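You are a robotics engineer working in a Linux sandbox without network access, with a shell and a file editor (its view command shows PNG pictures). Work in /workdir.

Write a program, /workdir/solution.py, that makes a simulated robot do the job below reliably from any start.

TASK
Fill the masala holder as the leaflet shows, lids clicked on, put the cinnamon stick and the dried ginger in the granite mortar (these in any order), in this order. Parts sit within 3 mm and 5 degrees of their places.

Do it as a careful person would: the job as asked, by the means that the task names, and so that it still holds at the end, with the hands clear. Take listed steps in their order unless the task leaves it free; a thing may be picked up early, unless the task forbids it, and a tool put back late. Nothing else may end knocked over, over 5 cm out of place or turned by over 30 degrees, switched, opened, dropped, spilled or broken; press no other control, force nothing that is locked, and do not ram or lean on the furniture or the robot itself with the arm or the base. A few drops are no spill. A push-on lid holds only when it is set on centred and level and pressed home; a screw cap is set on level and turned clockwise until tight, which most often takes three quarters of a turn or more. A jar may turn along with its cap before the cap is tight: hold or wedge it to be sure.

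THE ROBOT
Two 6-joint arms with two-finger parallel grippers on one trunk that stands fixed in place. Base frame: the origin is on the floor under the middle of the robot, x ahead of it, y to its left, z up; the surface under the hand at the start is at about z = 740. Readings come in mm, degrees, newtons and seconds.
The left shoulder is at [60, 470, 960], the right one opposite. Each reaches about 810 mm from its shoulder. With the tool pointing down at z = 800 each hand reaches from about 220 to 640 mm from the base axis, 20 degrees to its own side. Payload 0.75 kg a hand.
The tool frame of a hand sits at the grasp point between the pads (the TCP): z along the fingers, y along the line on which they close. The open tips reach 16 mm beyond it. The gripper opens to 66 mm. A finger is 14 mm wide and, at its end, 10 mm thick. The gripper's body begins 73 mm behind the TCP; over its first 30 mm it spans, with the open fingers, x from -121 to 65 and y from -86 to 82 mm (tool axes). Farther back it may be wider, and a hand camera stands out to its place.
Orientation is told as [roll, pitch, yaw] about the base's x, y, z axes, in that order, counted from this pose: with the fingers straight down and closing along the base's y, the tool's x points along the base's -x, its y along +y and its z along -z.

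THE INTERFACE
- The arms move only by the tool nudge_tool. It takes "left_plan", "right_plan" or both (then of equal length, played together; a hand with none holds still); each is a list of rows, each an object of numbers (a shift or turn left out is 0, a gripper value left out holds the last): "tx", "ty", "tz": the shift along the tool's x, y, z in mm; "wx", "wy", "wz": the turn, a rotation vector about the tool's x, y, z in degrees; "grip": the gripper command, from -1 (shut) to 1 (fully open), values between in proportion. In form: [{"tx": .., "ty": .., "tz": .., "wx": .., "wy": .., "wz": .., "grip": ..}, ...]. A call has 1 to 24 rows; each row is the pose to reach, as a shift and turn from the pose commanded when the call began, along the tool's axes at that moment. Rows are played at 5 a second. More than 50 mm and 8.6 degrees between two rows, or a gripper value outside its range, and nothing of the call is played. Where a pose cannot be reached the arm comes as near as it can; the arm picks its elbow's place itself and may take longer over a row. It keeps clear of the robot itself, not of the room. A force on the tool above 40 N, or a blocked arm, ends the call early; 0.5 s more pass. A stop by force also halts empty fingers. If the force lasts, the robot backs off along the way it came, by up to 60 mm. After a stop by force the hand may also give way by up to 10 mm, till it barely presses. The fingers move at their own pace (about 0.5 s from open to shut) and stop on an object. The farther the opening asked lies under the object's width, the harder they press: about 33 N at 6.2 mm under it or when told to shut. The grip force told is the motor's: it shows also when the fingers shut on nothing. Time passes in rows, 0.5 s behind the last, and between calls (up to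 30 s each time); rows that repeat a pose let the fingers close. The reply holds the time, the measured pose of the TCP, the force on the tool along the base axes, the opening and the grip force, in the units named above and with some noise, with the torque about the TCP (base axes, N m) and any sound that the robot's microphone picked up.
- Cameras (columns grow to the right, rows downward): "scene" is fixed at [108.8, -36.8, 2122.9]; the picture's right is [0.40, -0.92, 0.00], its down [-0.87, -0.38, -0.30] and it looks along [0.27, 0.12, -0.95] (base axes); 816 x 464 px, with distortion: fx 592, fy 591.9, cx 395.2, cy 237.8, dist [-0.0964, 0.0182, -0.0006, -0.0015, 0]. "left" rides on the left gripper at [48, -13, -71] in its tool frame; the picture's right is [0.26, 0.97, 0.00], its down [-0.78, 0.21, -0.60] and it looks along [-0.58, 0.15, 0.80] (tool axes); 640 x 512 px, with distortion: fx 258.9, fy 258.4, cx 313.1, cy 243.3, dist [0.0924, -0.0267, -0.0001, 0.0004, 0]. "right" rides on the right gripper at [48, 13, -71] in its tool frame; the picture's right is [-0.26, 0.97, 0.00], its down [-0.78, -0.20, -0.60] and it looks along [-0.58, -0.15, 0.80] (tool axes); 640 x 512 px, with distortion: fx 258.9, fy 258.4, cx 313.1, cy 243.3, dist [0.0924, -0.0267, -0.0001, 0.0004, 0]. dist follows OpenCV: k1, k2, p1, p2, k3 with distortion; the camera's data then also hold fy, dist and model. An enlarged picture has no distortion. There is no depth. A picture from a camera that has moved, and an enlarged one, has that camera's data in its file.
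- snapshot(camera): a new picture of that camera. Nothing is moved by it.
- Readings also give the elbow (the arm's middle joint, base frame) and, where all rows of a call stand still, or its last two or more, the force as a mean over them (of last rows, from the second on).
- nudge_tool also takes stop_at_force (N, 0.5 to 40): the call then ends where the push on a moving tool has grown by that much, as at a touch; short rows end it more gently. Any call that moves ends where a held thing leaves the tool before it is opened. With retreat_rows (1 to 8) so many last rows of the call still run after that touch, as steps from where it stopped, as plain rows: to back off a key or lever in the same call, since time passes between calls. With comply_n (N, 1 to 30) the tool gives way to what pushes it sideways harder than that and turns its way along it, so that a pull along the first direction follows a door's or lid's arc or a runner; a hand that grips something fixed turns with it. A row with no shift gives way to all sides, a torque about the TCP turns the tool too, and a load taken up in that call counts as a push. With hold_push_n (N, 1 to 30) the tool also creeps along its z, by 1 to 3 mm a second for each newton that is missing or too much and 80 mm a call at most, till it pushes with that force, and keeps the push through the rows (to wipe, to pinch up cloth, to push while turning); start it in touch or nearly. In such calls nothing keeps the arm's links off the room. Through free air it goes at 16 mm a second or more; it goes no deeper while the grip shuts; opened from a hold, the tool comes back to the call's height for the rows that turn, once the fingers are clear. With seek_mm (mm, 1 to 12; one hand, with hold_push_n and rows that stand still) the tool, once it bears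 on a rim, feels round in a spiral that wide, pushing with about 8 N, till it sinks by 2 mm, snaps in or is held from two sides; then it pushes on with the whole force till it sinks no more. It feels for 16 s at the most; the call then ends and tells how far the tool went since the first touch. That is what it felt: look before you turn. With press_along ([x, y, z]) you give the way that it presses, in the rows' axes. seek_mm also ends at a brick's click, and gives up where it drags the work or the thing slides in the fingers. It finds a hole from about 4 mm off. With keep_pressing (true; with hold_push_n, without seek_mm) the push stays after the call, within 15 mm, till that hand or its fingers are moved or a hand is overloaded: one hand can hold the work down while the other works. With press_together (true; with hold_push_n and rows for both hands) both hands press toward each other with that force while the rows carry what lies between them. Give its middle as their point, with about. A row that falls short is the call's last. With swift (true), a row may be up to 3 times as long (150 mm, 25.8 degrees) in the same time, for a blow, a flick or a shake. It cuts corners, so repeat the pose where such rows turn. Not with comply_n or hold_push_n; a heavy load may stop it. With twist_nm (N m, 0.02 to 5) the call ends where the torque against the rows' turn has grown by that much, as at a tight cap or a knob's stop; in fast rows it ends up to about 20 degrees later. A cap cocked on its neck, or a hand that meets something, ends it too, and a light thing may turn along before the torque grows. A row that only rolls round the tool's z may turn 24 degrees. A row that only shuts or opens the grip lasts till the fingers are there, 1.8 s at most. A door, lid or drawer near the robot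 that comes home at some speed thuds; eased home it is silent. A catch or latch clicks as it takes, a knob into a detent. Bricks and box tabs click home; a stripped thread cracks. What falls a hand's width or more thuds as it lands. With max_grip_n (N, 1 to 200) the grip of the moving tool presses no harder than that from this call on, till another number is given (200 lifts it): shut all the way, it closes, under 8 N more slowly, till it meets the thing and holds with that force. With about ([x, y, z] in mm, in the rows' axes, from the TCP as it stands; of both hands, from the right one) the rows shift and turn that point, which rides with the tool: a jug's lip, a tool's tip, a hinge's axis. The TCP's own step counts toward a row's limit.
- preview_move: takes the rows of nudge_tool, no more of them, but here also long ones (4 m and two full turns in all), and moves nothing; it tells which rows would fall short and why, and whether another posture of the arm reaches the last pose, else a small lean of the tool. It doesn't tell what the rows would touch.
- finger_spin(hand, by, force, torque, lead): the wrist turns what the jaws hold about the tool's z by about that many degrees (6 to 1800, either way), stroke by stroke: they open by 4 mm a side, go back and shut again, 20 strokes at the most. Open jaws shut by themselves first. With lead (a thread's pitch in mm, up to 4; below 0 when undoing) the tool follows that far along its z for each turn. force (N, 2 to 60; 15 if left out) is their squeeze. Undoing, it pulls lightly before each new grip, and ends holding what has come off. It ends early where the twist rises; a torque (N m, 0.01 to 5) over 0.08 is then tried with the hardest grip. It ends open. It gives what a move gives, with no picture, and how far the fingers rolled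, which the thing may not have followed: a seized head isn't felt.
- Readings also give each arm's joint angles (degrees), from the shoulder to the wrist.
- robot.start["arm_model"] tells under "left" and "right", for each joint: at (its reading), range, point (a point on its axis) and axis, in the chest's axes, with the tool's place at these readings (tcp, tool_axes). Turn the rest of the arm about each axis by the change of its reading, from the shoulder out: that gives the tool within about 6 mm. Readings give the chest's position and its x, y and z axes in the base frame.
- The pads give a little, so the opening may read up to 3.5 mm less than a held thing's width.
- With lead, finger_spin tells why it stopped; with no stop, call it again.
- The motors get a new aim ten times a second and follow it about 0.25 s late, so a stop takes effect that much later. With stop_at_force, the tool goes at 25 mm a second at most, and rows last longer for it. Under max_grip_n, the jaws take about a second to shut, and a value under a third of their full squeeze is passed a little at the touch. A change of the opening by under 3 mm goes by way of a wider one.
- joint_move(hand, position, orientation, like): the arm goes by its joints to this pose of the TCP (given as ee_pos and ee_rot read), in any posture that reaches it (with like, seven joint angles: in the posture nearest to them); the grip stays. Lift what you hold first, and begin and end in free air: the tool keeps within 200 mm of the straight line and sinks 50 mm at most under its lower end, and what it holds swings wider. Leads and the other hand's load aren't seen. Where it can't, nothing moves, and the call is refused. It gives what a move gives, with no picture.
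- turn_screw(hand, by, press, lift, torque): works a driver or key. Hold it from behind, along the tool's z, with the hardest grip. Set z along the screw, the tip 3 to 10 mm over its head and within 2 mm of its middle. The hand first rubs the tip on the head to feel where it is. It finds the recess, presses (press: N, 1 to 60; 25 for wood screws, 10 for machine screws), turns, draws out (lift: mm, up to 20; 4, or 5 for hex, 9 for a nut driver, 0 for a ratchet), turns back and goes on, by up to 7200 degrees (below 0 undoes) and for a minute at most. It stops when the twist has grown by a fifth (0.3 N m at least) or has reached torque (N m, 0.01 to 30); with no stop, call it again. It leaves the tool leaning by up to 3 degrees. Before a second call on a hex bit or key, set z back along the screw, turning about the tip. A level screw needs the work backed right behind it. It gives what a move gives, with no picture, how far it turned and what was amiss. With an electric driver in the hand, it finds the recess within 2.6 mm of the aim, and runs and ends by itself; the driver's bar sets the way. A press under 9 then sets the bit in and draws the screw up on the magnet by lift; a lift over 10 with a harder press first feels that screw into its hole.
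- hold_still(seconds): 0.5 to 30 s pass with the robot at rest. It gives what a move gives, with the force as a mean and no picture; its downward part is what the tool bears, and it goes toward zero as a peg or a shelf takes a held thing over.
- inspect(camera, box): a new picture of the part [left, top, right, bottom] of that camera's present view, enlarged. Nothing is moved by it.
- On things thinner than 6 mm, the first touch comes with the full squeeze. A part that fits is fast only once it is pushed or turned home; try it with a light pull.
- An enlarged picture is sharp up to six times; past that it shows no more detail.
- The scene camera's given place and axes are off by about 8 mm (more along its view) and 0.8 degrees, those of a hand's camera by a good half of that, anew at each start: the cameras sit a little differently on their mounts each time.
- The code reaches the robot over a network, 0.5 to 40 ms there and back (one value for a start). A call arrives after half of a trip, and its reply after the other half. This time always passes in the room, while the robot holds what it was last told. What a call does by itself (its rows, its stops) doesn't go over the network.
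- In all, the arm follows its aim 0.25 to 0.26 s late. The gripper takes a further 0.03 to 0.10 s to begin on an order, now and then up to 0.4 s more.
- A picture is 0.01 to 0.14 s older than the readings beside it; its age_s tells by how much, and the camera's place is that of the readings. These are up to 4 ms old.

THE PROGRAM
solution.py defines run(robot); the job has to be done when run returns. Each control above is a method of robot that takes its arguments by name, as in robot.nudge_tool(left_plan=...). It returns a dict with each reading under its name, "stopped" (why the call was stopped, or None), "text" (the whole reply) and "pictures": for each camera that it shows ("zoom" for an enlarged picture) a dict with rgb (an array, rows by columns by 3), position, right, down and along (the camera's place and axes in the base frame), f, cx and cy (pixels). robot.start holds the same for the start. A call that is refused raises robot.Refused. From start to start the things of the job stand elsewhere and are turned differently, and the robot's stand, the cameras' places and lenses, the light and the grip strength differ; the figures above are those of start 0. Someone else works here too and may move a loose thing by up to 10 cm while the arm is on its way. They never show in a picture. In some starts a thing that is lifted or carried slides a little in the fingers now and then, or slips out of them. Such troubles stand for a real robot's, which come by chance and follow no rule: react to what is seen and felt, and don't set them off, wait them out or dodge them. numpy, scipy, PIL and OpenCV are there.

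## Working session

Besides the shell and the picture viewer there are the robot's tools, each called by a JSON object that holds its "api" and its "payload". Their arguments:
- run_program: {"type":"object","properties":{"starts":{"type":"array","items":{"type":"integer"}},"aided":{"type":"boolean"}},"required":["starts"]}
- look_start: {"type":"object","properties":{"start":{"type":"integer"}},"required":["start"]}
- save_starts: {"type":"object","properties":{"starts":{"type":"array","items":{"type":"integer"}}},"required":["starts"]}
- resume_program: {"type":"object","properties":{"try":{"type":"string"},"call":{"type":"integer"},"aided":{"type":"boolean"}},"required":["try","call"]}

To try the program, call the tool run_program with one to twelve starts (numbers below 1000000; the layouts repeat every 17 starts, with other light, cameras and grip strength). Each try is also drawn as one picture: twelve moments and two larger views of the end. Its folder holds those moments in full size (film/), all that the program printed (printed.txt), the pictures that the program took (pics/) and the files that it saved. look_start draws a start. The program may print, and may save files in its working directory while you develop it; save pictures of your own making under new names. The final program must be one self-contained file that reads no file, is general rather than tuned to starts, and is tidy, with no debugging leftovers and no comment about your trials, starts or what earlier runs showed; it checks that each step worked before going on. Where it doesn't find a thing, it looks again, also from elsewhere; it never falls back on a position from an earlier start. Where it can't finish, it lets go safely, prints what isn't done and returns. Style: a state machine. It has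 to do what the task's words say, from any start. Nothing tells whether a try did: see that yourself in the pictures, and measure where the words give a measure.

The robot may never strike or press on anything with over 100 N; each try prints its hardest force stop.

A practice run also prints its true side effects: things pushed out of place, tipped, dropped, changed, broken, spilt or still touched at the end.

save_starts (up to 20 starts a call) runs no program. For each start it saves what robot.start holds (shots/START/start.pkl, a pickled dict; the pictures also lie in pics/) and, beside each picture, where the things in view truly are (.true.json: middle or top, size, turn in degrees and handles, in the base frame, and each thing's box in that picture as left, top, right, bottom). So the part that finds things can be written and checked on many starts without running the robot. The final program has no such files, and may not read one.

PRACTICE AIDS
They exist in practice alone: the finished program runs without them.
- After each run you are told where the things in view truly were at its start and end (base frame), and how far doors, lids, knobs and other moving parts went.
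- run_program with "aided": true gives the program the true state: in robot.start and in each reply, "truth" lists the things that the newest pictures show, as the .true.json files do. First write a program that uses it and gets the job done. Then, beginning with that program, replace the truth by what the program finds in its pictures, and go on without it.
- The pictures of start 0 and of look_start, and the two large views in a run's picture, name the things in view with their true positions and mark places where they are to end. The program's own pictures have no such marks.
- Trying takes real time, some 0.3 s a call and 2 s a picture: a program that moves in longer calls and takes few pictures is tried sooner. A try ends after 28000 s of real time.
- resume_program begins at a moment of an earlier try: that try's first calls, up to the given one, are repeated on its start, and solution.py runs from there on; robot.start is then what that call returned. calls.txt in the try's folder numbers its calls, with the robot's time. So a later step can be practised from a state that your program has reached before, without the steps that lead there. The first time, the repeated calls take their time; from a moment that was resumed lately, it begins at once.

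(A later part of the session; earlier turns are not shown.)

View /tmp/m0.png

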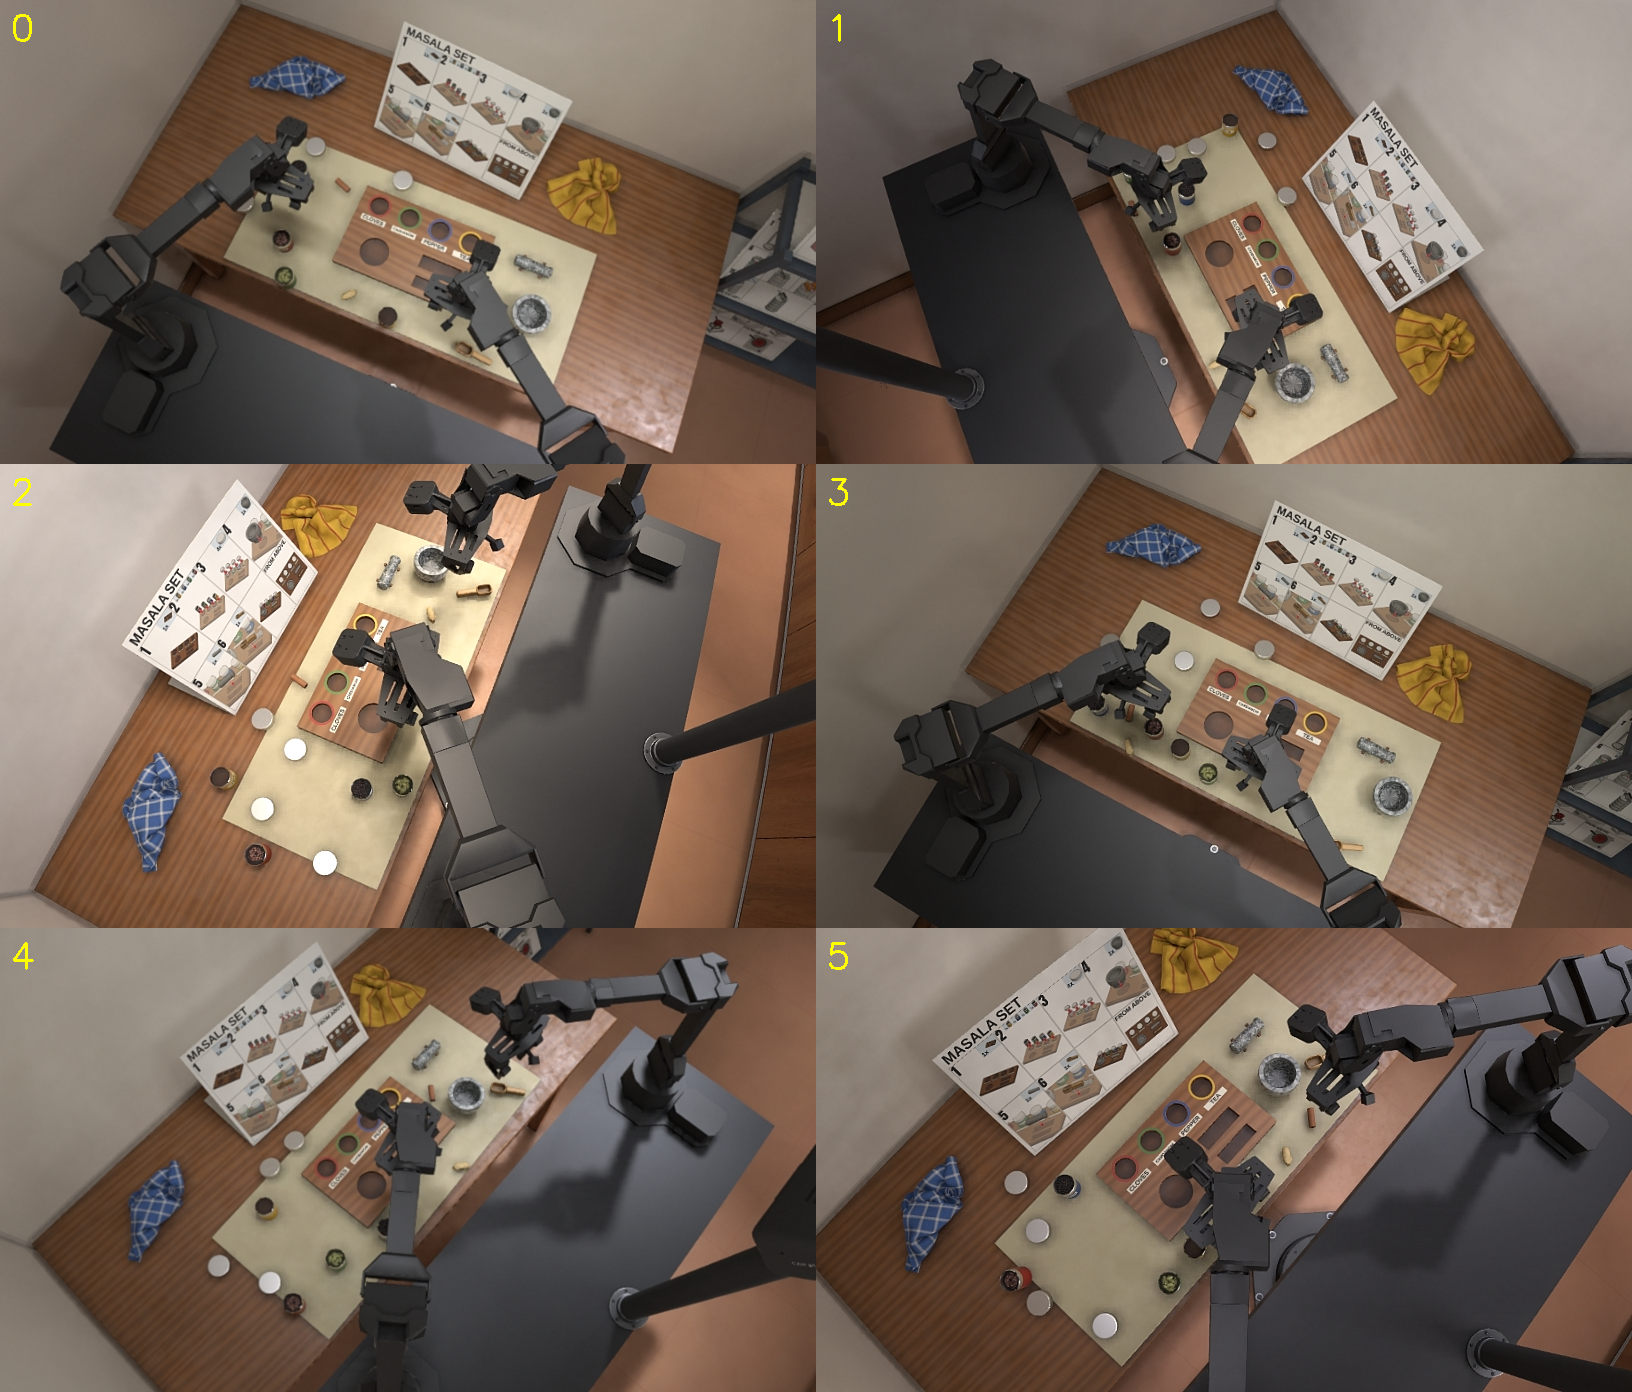

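View /tmp/m1.png

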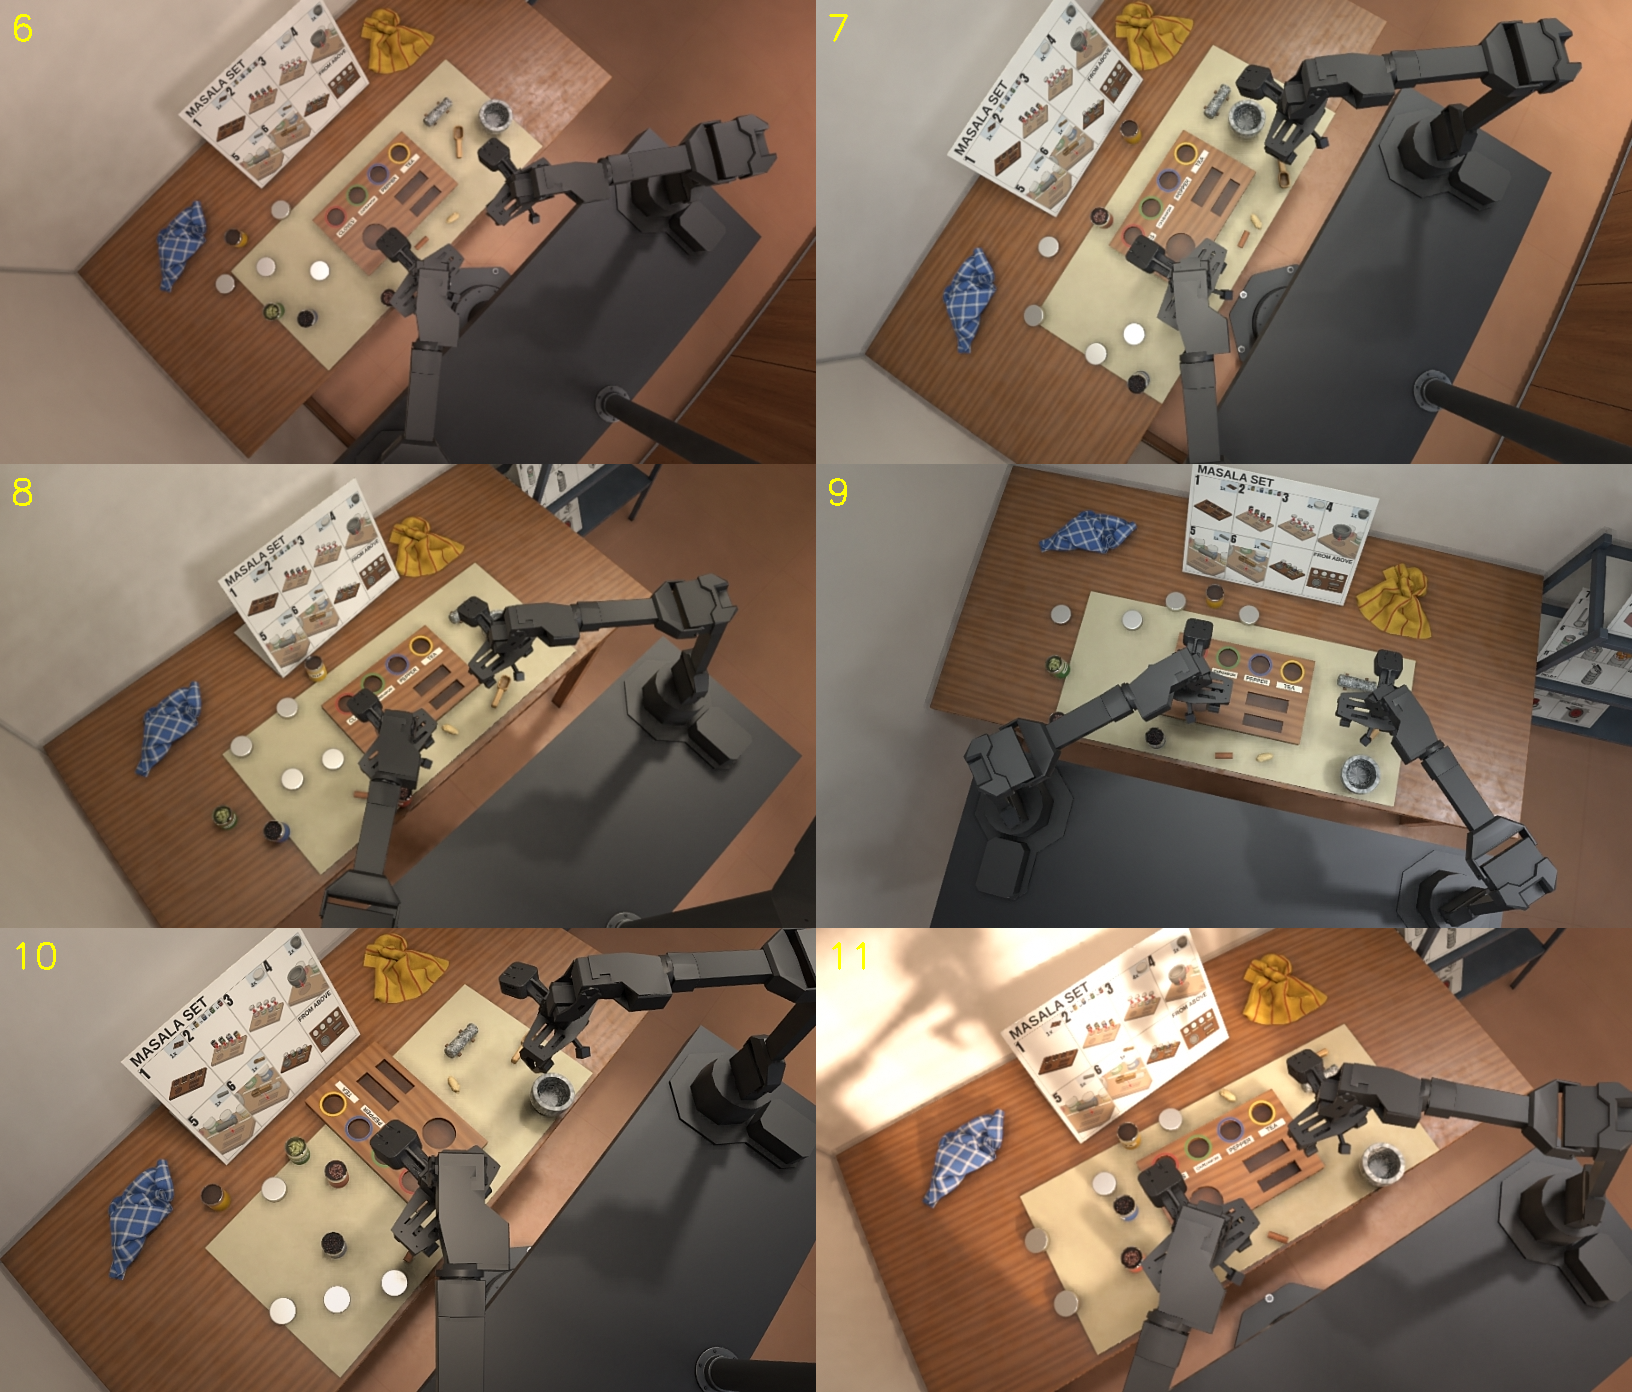

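View /tmp/m2.png

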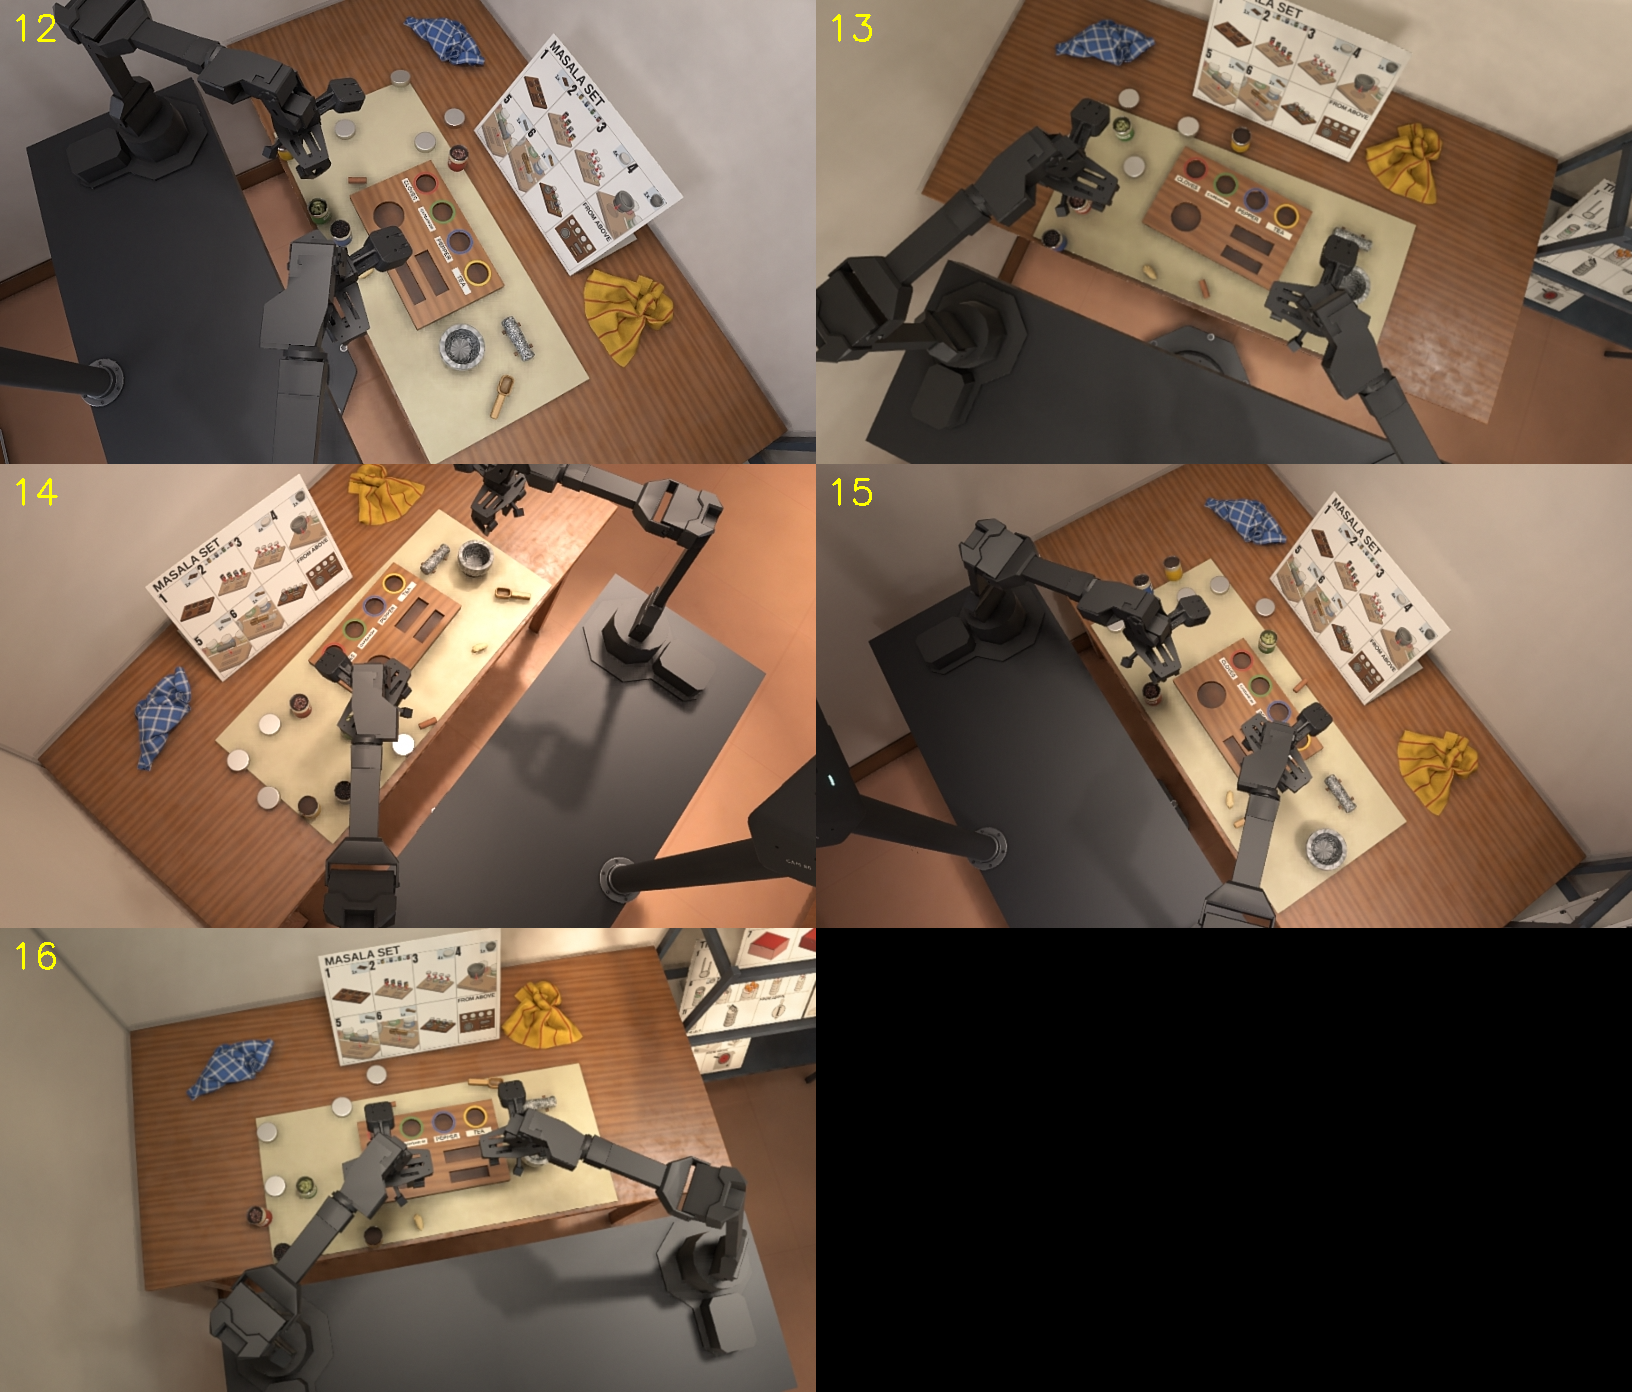

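```bash
cd /workdir; mkdir -p dev
cat > solution.py <<'EOF'
import numpy as np, pickle, time
from scipy.spatial.transform import Rotation as Rot
R0=np.diag([-1.,1,-1])
def pose(r,h):
    return np.array(r[h+'_ee_pos'],float), Rot.from_euler('xyz',r[h+'_ee_rot'],degrees=True).as_matrix()@R0
def rows(p0,R,p1,R1,grip=None,hold=0):
    d=R.T@(p1-p0); w=Rot.from_matrix(R.T@R1).as_rotvec(degrees=True)
    n=max(1,int(np.ceil(max(np.linalg.norm(d)/40,np.linalg.norm(w)/7))))
    out=[]
    for i in list(range(1,n+1))+[n]*hold:
        f=i/n
        out.append(dict(tx=d[0]*f,ty=d[1]*f,tz=d[2]*f,wx=w[0]*f,wy=w[1]*f,wz=w[2]*f))
    return out
def run(robot):
    r=robot.start
    cmd={h:pose(r,h) for h in ('left','right')}
    def go(h,p,R,**k):
        t=time.time()
        r=robot.nudge_tool(**{h+'_plan':rows(*cmd[h],np.array(p,float),R,hold=k.pop('hold',0))},**k)
        cmd[h]=(np.array(p,float),R)
        q,Q=pose(r,h)
        print(h,'cmd',p,'err',np.round(q-p,1),np.round(Rot.from_matrix(Q@R.T).as_rotvec(degrees=True),2),'F',r[h+'_wrist_force'],'t',r['time_s'],list(r.get('pictures',{})),round(time.time()-t,2))
        return r
    r=go('left',[300,650,1050],R0); print(r['text'])
    r=go('right',[300,-650,1050],R0); print(r['text']); print(r.keys())
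    r=robot.snapshot(camera='scene'); print(r['text'],r.keys())
    for box in ([335,175,500,310],[335,180,471,256],[400,210,536,286],[335,230,471,306],[380,250,516,326],[470,235,606,311],[470,280,606,356],[420,310,556,386],[230,220,366,296],[220,130,356,206]):
        r = robot.inspect(camera='scene', box=box)
        print(r['text'])
    for i in range(6):
        go('left',[300+i,650,1050],R0)
    for i in range(6):
        go('left',[305,650,1050-i*2],R0)
    r=robot.hold_still(seconds=1); print(r['text'])
    r=robot.preview_move(left_plan=[dict(tx=-300,ty=-700,tz=200)]); print(r)
    r=robot.joint_move(hand='left',position=[400,400,950],orientation=[0,0,0]); print(r['text'])
EOF
```

```text
(no output)
```

{"api": "run_program", "payload": {"starts": [0]}}

```text
start 0: the program ran to its end; ended at 18 s after 28 calls; force stops 0; side effects: none; picture: runs/003_start0/film.png
truly, at the start (base frame, mm): teak masala holder middle [499.0, 66.0, 756.0], turned -90.0 degrees; clove tin middle [389.0, 362.0, 772.0], turned -88.0 degrees; cardamom tin middle [310.0, 316.0, 772.0], turned 137.0 degrees; pepper tin middle [567.0, 404.0, 772.0], turned -119.0 degrees; tea leaf tin middle [318.0, 58.0, 772.0], turned -107.0 degrees; granite mortar middle [452.0, -243.0, 773.0], turned 107.0 degrees; granite pestle middle [571.0, -214.0, 760.0], turned -90.0 degrees; wooden scoop middle [321.0, -157.0, 755.0], turned -95.0 degrees; steel tin lid middle [654.0, 162.0, 753.0], turned 120.0 degrees; steel tin lid middle [444.0, 501.0, 751.0], turned -99.0 degrees; steel tin lid middle [652.0, 403.0, 753.0], turned 110.0 degrees; steel tin lid middle [558.0, 564.0, 747.0], turned -8.0 degrees; cinnamon stick middle [584.0, 295.0, 754.0], turned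 70.0 degrees; dried ginger middle [335.0, 166.0, 754.0], turned -42.0 degrees; cream work board middle [484.0, 66.0, 745.0], turned -90.0 degrees
truly, at the end (base frame, mm): teak masala holder middle [499.0, 66.0, 756.0], turned -90.0 degrees; clove tin middle [389.0, 362.0, 772.0], turned -88.0 degrees; cardamom tin middle [310.0, 316.0, 772.0], turned 137.0 degrees; pepper tin middle [567.0, 404.0, 772.0], turned -119.0 degrees; tea leaf tin middle [318.0, 58.0, 772.0], turned -107.0 degrees; granite mortar middle [452.0, -243.0, 773.0], turned 107.0 degrees; granite pestle middle [571.0, -214.0, 760.0], turned -90.0 degrees; wooden scoop middle [321.0, -157.0, 755.0], turned -95.0 degrees; steel tin lid middle [654.0, 162.0, 753.0], turned 120.0 degrees; steel tin lid middle [444.0, 501.0, 751.0], turned -99.0 degrees; steel tin lid middle [652.0, 403.0, 753.0], turned 110.0 degrees; steel tin lid middle [558.0, 564.0, 747.0], turned -8.0 degrees; cinnamon stick middle [584.0, 295.0, 754.0], turned 70.0 degrees; dried ginger middle [335.0, 166.0, 754.0], turned -42.0 degrees; cream work board middle [484.0, 66.0, 745.0], turned -90.0 degrees
0.7] t 10.2 [] 0.34
left cmd [305, 650, 1050] err [-4.7 -1.7 -2.6] [-0.9 -0.2  0.1] F [-3.0, -1.6, -1.3] t 10.9 [] 0.36
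left cmd [305, 650, 1050] err [-4.5 -1.6 -2.4] [-0.9 -0.2  0.1] F [-3.3, -2.4, -2.0] t 11.6 [] 0.34
left cmd [305, 650, 1048] err [-3.7 -0.9 -1.1] [-0.9 -0.2  0.1] F [-2.4, -0.7, -1.0] t 12.4 [] 0.66
left cmd [305, 650, 1046] err [-2.4 -0.5  1.1] [-0.7 -0.5  0.1] F [-1.4, -0.9, 0.9] t 13.1 [] 0.34
left cmd [305, 650, 1044] err [-1.1  0.3  2.7] [-0.5 -0.8  0.1] F [0.3, 1.3, 1.9] t 13.8 [] 0.34
left cmd [305, 650, 1042] err [-1.5  0.2  2.3] [-0.5 -0.8  0.1] F [1.2, 1.3, 1.5] t 14.5 [] 0.34
left cmd [305, 650, 1040] err [-1.   0.2  2.3] [-0.4 -0.9  0.1] F [0.5, 0.9, 2.0] t 15.2 [] 0.34
time_s: 16.7
left_ee_pos: [303.9, 650.0, 1041.8]
left_ee_rot: [-0.5, -0.8, 0.1]
left_wrist_force: [0.6, 1.9, 1.0]
left_mean force: [0.14, 0.35, 1.6]
left_moment: [-0.06, 0.08, -0.06]
left_gripper_width: 66.0
left_finger_force: 0.0
left_joint angles: [-37.0, -10.7, 0.0, 105.3, 0.9, 85.0, -37.0]
left_elbow: [62.7, 471.0, 1266.3]
right_ee_pos: [299.2, -650.4, 1046.0]
right_ee_rot: [1.2, -0.3, -0.1]
right_wrist_force: [-0.8, 1.5, -1.1]
right_mean force: [-0.81, 0.93, -0.41]
right_moment: [-0.04, -0.03, -0.01]
right_gripper_width: 65.9
right_finger_force: 0.0
right_joint angles: [-37.8, -10.8, 0.0, 104.6, 1.1, 86.8, -37.8]
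right_elbow: [61.3, -468.9, 1267.2]
chest position: [0.1, -0.0, 959.9]
chest axes: [[1.0, 0.0, 0.0], [0.0, 1.0, 0.0], [0.0, 0.0, 1.0]]
{'stopped': None, 'text': 'left hand would fall short: row 1 (row 1: the arm is stretched; short by 188.0 mm and 0.0 degrees; no clear posture reaches the last pose from here)', 'left hand would fall short': 'row 1 (row 1: the arm is stretched; short by 188.0 mm and 0.0 degrees; no clear posture reaches the last pose from here)', 'pictures': {}}
time_s: 18.4
left_ee_pos: [400.2, 401.3, 950.5]
left_ee_rot: [-0.4, 0.2, 0.1]
left_wrist_force: [0.9, 0.0, 1.7]
left_moment: [-0.01, 0.08, -0.01]
left_gripper_width: 66.0
left_finger_force: 0.1
left_joint angles: [11.2, 1.5, 0.0, 109.6, 0.4, 69.0, 11.0]
left_elbow: [125.4, 454.9, 1259.9]
right_ee_pos: [299.1, -650.5, 1046.1]
right_ee_rot: [1.2, -0.3, -0.1]
right_wrist_force: [-0.9, 1.1, -0.6]
right_moment: [-0.04, -0.03, 0.02]
right_gripper_width: 65.9
right_finger_force: 0.1
right_joint angles: [-37.8, -10.8, 0.0, 104.6, 1.1, 86.8, -37.8]
right_elbow: [61.3, -468.9, 1267.2]
chest position: [0.1, -0.0, 959.9]
chest axes: [[1.0, 0.0, 0.0], [0.0, 1.0, 0.0], [0.0, 0.0, 1.0]]
```

```bash
cd /workdir; grep -v -E "^(right_|chest|left_(ee|wr|mo|gr|fi|jo|el)|time_s)" runs/003_start0/printed.txt | cut -c1-400; ls runs/003_start0/pics; cat runs/003_start0/calls.txt | cut -c1-150| head -8
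```

```text
left cmd [300, 650, 1050] err [-1.6 -3.7 -2.4] [-0.9 -0.1 -0. ] F [-3.1, -2.5, -0.8] t 2.7 [] 1.36
left joints allow a turn about the tool's z of: [130.0, -210.0]
right cmd [300, -650, 1050] err [-1.3  2.1 -5.2] [ 1.3 -0.2  0. ] F [-2.1, 1.8, -1.2] t 6.3 [] 1.54
right joints allow a turn about the tool's z of: [210.0, -130.0]
dict_keys(['stopped', 'text', 'time_s', 'left_ee_pos', 'left_ee_rot', 'left_wrist_force', 'left_moment', 'left_gripper_width', 'left_finger_force', 'left_joint angles', 'left_elbow', 'right_ee_pos', 'right_ee_rot', 'right_wrist_force', 'right_moment', 'right_gripper_width', 'right_finger_force', 'right_joint angles', 'right_elbow', "right joints allow a turn about the tool's z of", 'chest position
taken dict_keys(['stopped', 'text', 'taken', 'pictures'])
3.39 times; it has an f, cx and cy of its own
5.99 times; it has an f, cx and cy of its own
5.96 times; it has an f, cx and cy of its own
5.98 times; it has an f, cx and cy of its own
5.96 times; it has an f, cx and cy of its own
5.86 times; it has an f, cx and cy of its own
5.84 times; it has an f, cx and cy of its own
5.88 times; it has an f, cx and cy of its own
5.95 times; it has an f, cx and cy of its own
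5.92 times; it has an f, cx and cy of its own
left cmd [300, 650, 1050] err [-1.  -2.  -1.3] [-0.8 -0.4  0.1] F [-1.5, -0.8, -2.0] t 7.3 [] 0.34
left cmd [301, 650, 1050] err [-1.9 -1.9 -1.2] [-0.8 -0.4  0.1] F [-0.4, -0.9, -1.0] t 8.1 [] 0.34
left cmd [302, 650, 1050] err [-2.8 -1.8 -1.1] [-0.8 -0.4  0.1] F [-0.6, -0.6, -0.5] t 8.8 [] 0.35
left cmd [303, 650, 1050] err [-3.6 -1.7 -1.9] [-0.9 -0.3  0.1] F [-2.2, 0.1, -0.3] t 9.5 [] 0.34
left cmd [304, 650, 1050] err [-4.4 -1.6 -2.1] [-0.9 -0.3  0.1] F [-1.9, -2.0, -0.7] t 10.2 [] 0.34
left cmd [305, 650, 1050] err [-4.7 -1.7 -2.6] [-0.9 -0.2  0.1] F [-3.0, -1.6, -1.3] t 10.9 [] 0.36
left cmd [305, 650, 1050] err [-4.5 -1.6 -2.4] [-0.9 -0.2  0.1] F [-3.3, -2.4, -2.0] t 11.6 [] 0.34
left cmd [305, 650, 1048] err [-3.7 -0.9 -1.1] [-0.9 -0.2  0.1] F [-2.4, -0.7, -1.0] t 12.4 [] 0.66
left cmd [305, 650, 1046] err [-2.4 -0.5  1.1] [-0.7 -0.5  0.1] F [-1.4, -0.9, 0.9] t 13.1 [] 0.34
left cmd [305, 650, 1044] err [-1.1  0.3  2.7] [-0.5 -0.8  0.1] F [0.3, 1.3, 1.9] t 13.8 [] 0.34
left cmd [305, 650, 1042] err [-1.5  0.2  2.3] [-0.5 -0.8  0.1] F [1.2, 1.3, 1.5] t 14.5 [] 0.34
left cmd [305, 650, 1040] err [-1.   0.2  2.3] [-0.4 -0.9  0.1] F [0.5, 0.9, 2.0] t 15.2 [] 0.34
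left_mean force: [0.14, 0.35, 1.6]
{'stopped': None, 'text': 'left hand would fall short: row 1 (row 1: the arm is stretched; short by 188.0 mm and 0.0 degrees; no clear posture reaches the last pose from here)', 'left hand would fall short': 'row 1 (row 1: the arm is stretched; short by 188.0 mm and 0.0 degrees; no clear posture reaches the last pose from here)', 'pictures': {}}
000_left.json
000_left.png
000_right.json
000_right.png
000_scene.json
000_scene.png
004_scene.json
004_scene.png
005_zoom.json
005_zoom.png
006_zoom.json
006_zoom.png
007_zoom.json
007_zoom.png
008_zoom.json
008_zoom.png
009_zoom.json
009_zoom.png
010_zoom.json
010_zoom.png
011_zoom.json
011_zoom.png
012_zoom.json
012_zoom.png
013_zoom.json
013_zoom.png
014_zoom.json
014_zoom.png
1 2.7 s nudge_tool
2 6.3 s nudge_tool
3 6.3 s snapshot
4 6.3 s inspect
5 6.4 s inspect
6 6.4 s inspect
7 6.4 s inspect
8 6.5 s inspect
```

View /workdir/runs/003_start0/pics/002_zoom.png

```text
The path /workdir/runs/003_start0/pics/002_zoom.png does not exist. Please provide a valid path.
```

```bash
cd /workdir/runs/003_start0/pics; python3 -c "
import cv2,numpy as np
g=[cv2.imread('%03d_zoom.png'%i) for i in (6,7,10,11,12,13)]
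cv2.imwrite('/tmp/m.png',np.vstack([np.hstack(g[j:j+2]) for j in (0,2,4)]))"
```

```text
(no output)
```

View /tmp/m.png

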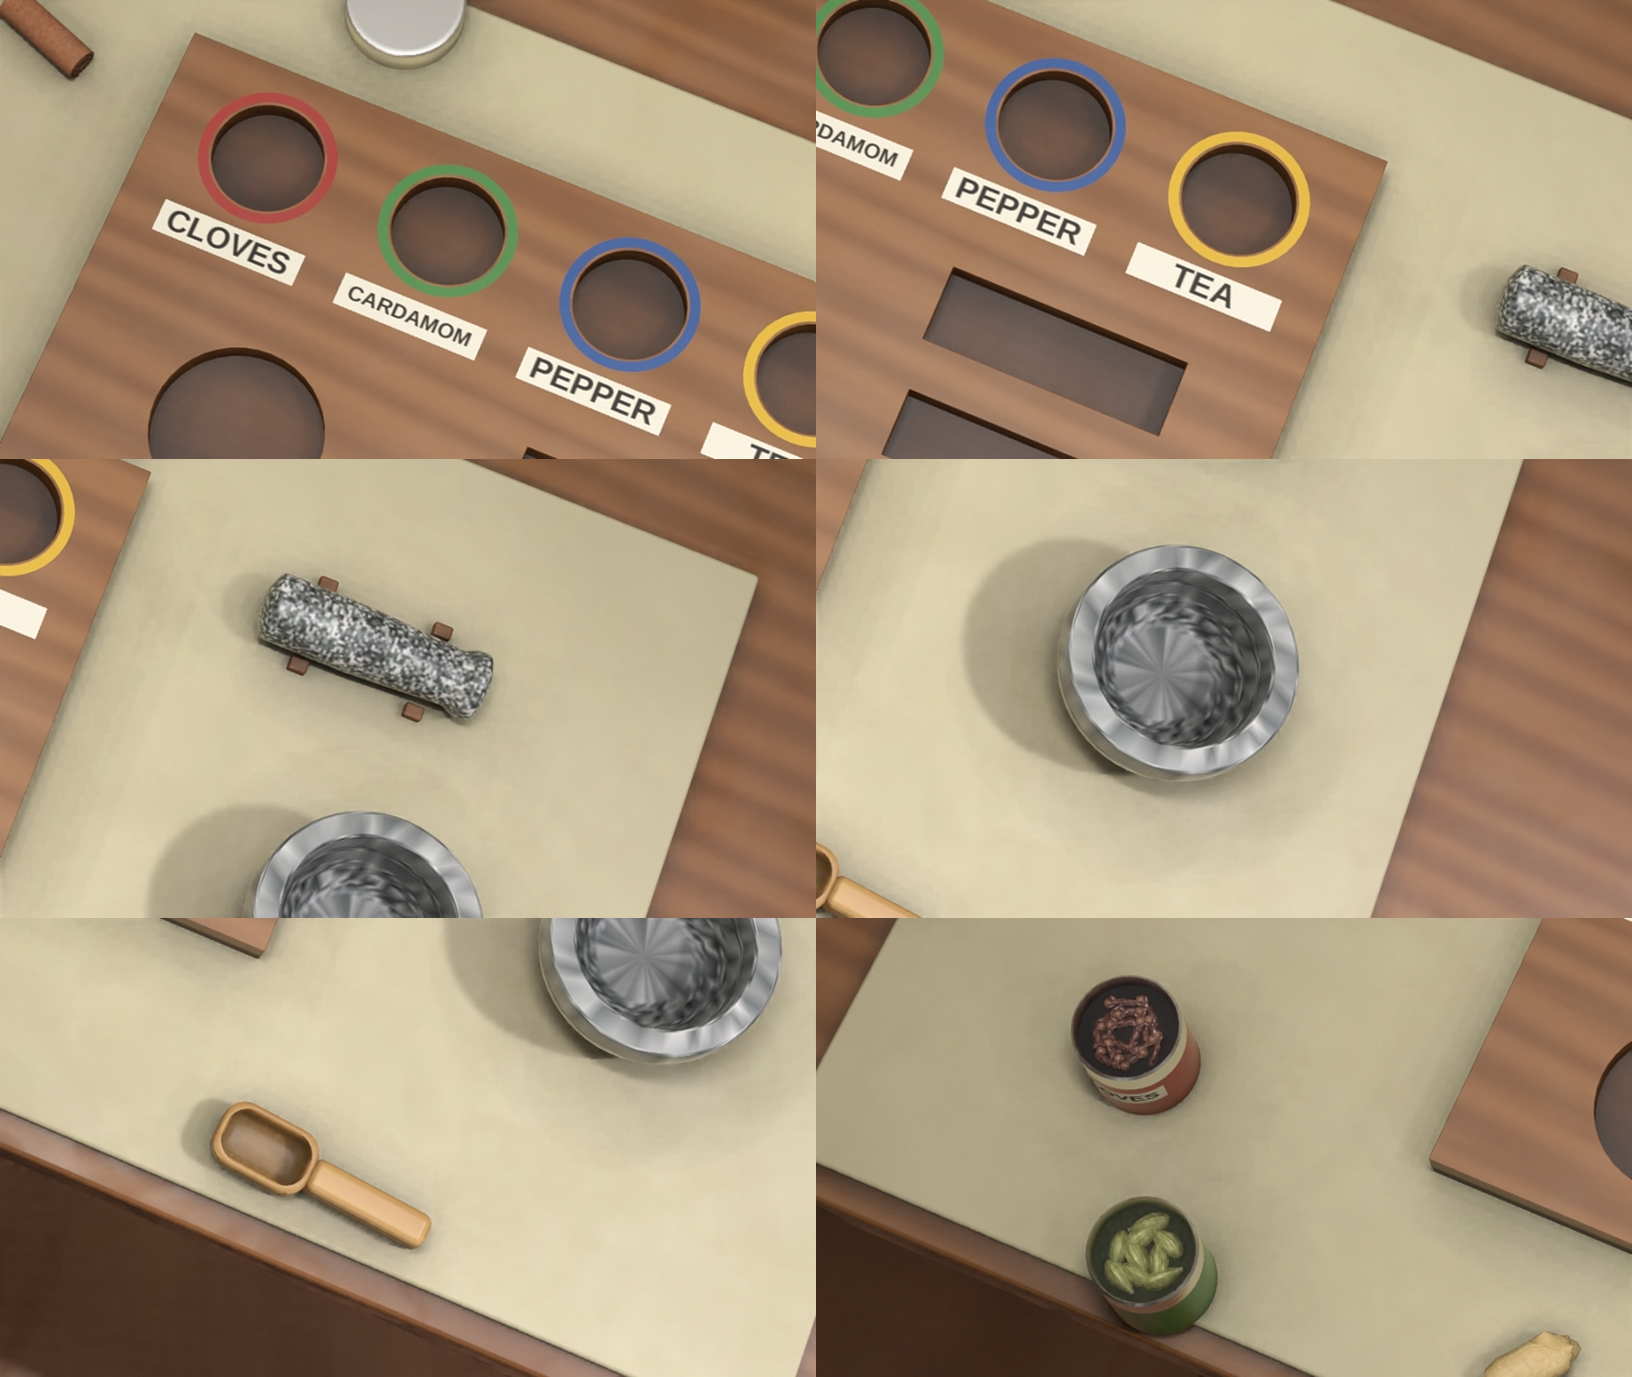

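```bash
cd /workdir; cat > dev/u.py <<'EOF'
import json, numpy as np, cv2, pickle, glob
def load(path):
    d=json.load(open(path+'.json'))
    for k in ('position','right','down','along'): d[k]=np.array(d[k],float)
    d['rgb']=cv2.imread(path+'.png')[:,:,::-1].copy()
    return d
def proj(p,X):
    X=np.asarray(X,float); d=X-p['position']
    z=d@p['along']; x=d@p['right']/z; y=d@p['down']/z
    if p.get('dist') is not None:
        k1,k2,p1,p2,k3=p['dist']; r2=x*x+y*y; f=1+k1*r2+k2*r2*r2+k3*r2**3
        x,y=x*f+2*p1*x*y+p2*(r2+2*x*x), y*f+p1*(r2+2*y*y)+2*p2*x*y
    return np.stack([p['f']*x+p['cx'],p.get('fy',p['f'])*y+p['cy']],-1)
def ortho(p,x0,x1,y0,y1,z,s):
    xs=x1-np.arange(int((x1-x0)*s))/s; ys=y1-np.arange(int((y1-y0)*s))/s
    X=np.stack(np.broadcast_arrays(xs[:,None],ys[None,:],z),-1)
    uv=proj(p,X).astype(np.float32)
    return cv2.remap(p['rgb'],uv[...,0],uv[...,1],cv2.INTER_CUBIC)
def save(name,im): cv2.imwrite(name,np.ascontiguousarray(im[:,:,::-1]))
def grid(ims,n):
    ims=list(ims)
    H=max(i.shape[0] for i in ims); W=max(i.shape[1] for i in ims)
    ims=[np.pad(i,((0,H-i.shape[0]),(0,W-i.shape[1]),(0,0))) for i in ims]
    while len(ims)%n: ims.append(np.zeros_like(ims[0]))
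    return np.vstack([np.hstack(ims[j:j+n]) for j in range(0,len(ims),n)])
EOF
cat > /tmp/a.py <<'EOF'
import sys; sys.path.insert(0,'/workdir/dev')
from u import *
acc=0;w=0
for i in (6,7,8,9):
    p=load('runs/003_start0/pics/%03d_zoom'%i)
    o=ortho(p,370,640,-140,280,766,4).astype(float)
    p['rgb']=np.full_like(p['rgb'],255); m=(cv2.erode(ortho(p,370,640,-140,280,766,4),np.ones((7,7)))>250).astype(float)
    acc=acc+o*m; w=w+m
o=(acc/np.maximum(w,1)).astype(np.uint8)
save('/tmp/o.png',o)
ims=[]
for s in range(12):
    d=pickle.load(open(f'shots/{s}/start.pkl','rb'))
    p=d['pictures']['left' if s%2==0 else 'right']
    print(s,{k:p[k] for k in ('f','fy','cx','cy','dist')},p['rgb'].shape, {k:d['pictures']['scene'].get(k) for k in ('f','cx','cy','dist')})
    ims.append(cv2.resize(p['rgb'],None,fx=.65,fy=.65,interpolation=cv2.INTER_AREA))
save('/tmp/m.png',grid(ims,4))
EOF
python3 /tmp/a.py
```

```text
0 {'f': 258.9, 'fy': 258.4, 'cx': 313.1, 'cy': 243.3, 'dist': array([ 0.0924, -0.0267, -0.0001,  0.0004,  0.    ])} (512, 640, 3) {'f': 592.0, 'cx': 395.2, 'cy': 237.8, 'dist': array([-0.0964,  0.0182, -0.0006, -0.0015,  0.    ])}
1 {'f': 258.9, 'fy': 258.4, 'cx': 313.1, 'cy': 243.3, 'dist': array([ 0.0924, -0.0267, -0.0001,  0.0004,  0.    ])} (512, 640, 3) {'f': 558.2, 'cx': 395.2, 'cy': 237.8, 'dist': array([-0.0964,  0.0182, -0.0006, -0.0015,  0.    ])}
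2 {'f': 258.9, 'fy': 258.4, 'cx': 313.1, 'cy': 243.3, 'dist': array([ 0.0924, -0.0267, -0.0001,  0.0004,  0.    ])} (512, 640, 3) {'f': 454.9, 'cx': 395.2, 'cy': 237.8, 'dist': array([-0.0964,  0.0182, -0.0006, -0.0015,  0.    ])}
3 {'f': 258.9, 'fy': 258.4, 'cx': 313.1, 'cy': 243.3, 'dist': array([ 0.0924, -0.0267, -0.0001,  0.0004,  0.    ])} (512, 640, 3) {'f': 592.0, 'cx': 395.2, 'cy': 237.8, 'dist': array([-0.0964,  0.0182, -0.0006, -0.0015,  0.    ])}
4 {'f': 258.9, 'fy': 258.4, 'cx': 313.1, 'cy': 243.3, 'dist': array([ 0.0924, -0.0267, -0.0001,  0.0004,  0.    ])} (512, 640, 3) {'f': 592.0, 'cx': 395.2, 'cy': 237.8, 'dist': array([-0.0964,  0.0182, -0.0006, -0.0015,  0.    ])}
5 {'f': 258.9, 'fy': 258.4, 'cx': 313.1, 'cy': 243.3, 'dist': array([ 0.0924, -0.0267, -0.0001,  0.0004,  0.    ])} (512, 640, 3) {'f': 506.0, 'cx': 395.2, 'cy': 237.8, 'dist': array([-0.0964,  0.0182, -0.0006, -0.0015,  0.    ])}
6 {'f': 258.9, 'fy': 258.4, 'cx': 313.1, 'cy': 243.3, 'dist': array([ 0.0924, -0.0267, -0.0001,  0.0004,  0.    ])} (512, 640, 3) {'f': 417.2, 'cx': 395.2, 'cy': 237.8, 'dist': array([-0.0964,  0.0182, -0.0006, -0.0015,  0.    ])}
7 {'f': 258.9, 'fy': 258.4, 'cx': 313.1, 'cy': 243.3, 'dist': array([ 0.0924, -0.0267, -0.0001,  0.0004,  0.    ])} (512, 640, 3) {'f': 433.0, 'cx': 395.2, 'cy': 237.8, 'dist': array([-0.0964,  0.0182, -0.0006, -0.0015,  0.    ])}
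8 {'f': 258.9, 'fy': 258.4, 'cx': 313.1, 'cy': 243.3, 'dist': array([ 0.0924, -0.0267, -0.0001,  0.0004,  0.    ])} (512, 640, 3) {'f': 592.0, 'cx': 395.2, 'cy': 237.8, 'dist': array([-0.0964,  0.0182, -0.0006, -0.0015,  0.    ])}
9 {'f': 258.9, 'fy': 258.4, 'cx': 313.1, 'cy': 243.3, 'dist': array([ 0.0924, -0.0267, -0.0001,  0.0004,  0.    ])} (512, 640, 3) {'f': 592.0, 'cx': 395.2, 'cy': 237.8, 'dist': array([-0.0964,  0.0182, -0.0006, -0.0015,  0.    ])}
10 {'f': 258.9, 'fy': 258.4, 'cx': 313.1, 'cy': 243.3, 'dist': array([ 0.0924, -0.0267, -0.0001,  0.0004,  0.    ])} (512, 640, 3) {'f': 504.9, 'cx': 395.2, 'cy': 237.8, 'dist': array([-0.0964,  0.0182, -0.0006, -0.0015,  0.    ])}
11 {'f': 258.9, 'fy': 258.4, 'cx': 313.1, 'cy': 243.3, 'dist': array([ 0.0924, -0.0267, -0.0001,  0.0004,  0.    ])} (512, 640, 3) {'f': 518.0, 'cx': 395.2, 'cy': 237.8, 'dist': array([-0.0964,  0.0182, -0.0006, -0.0015,  0.    ])}
```

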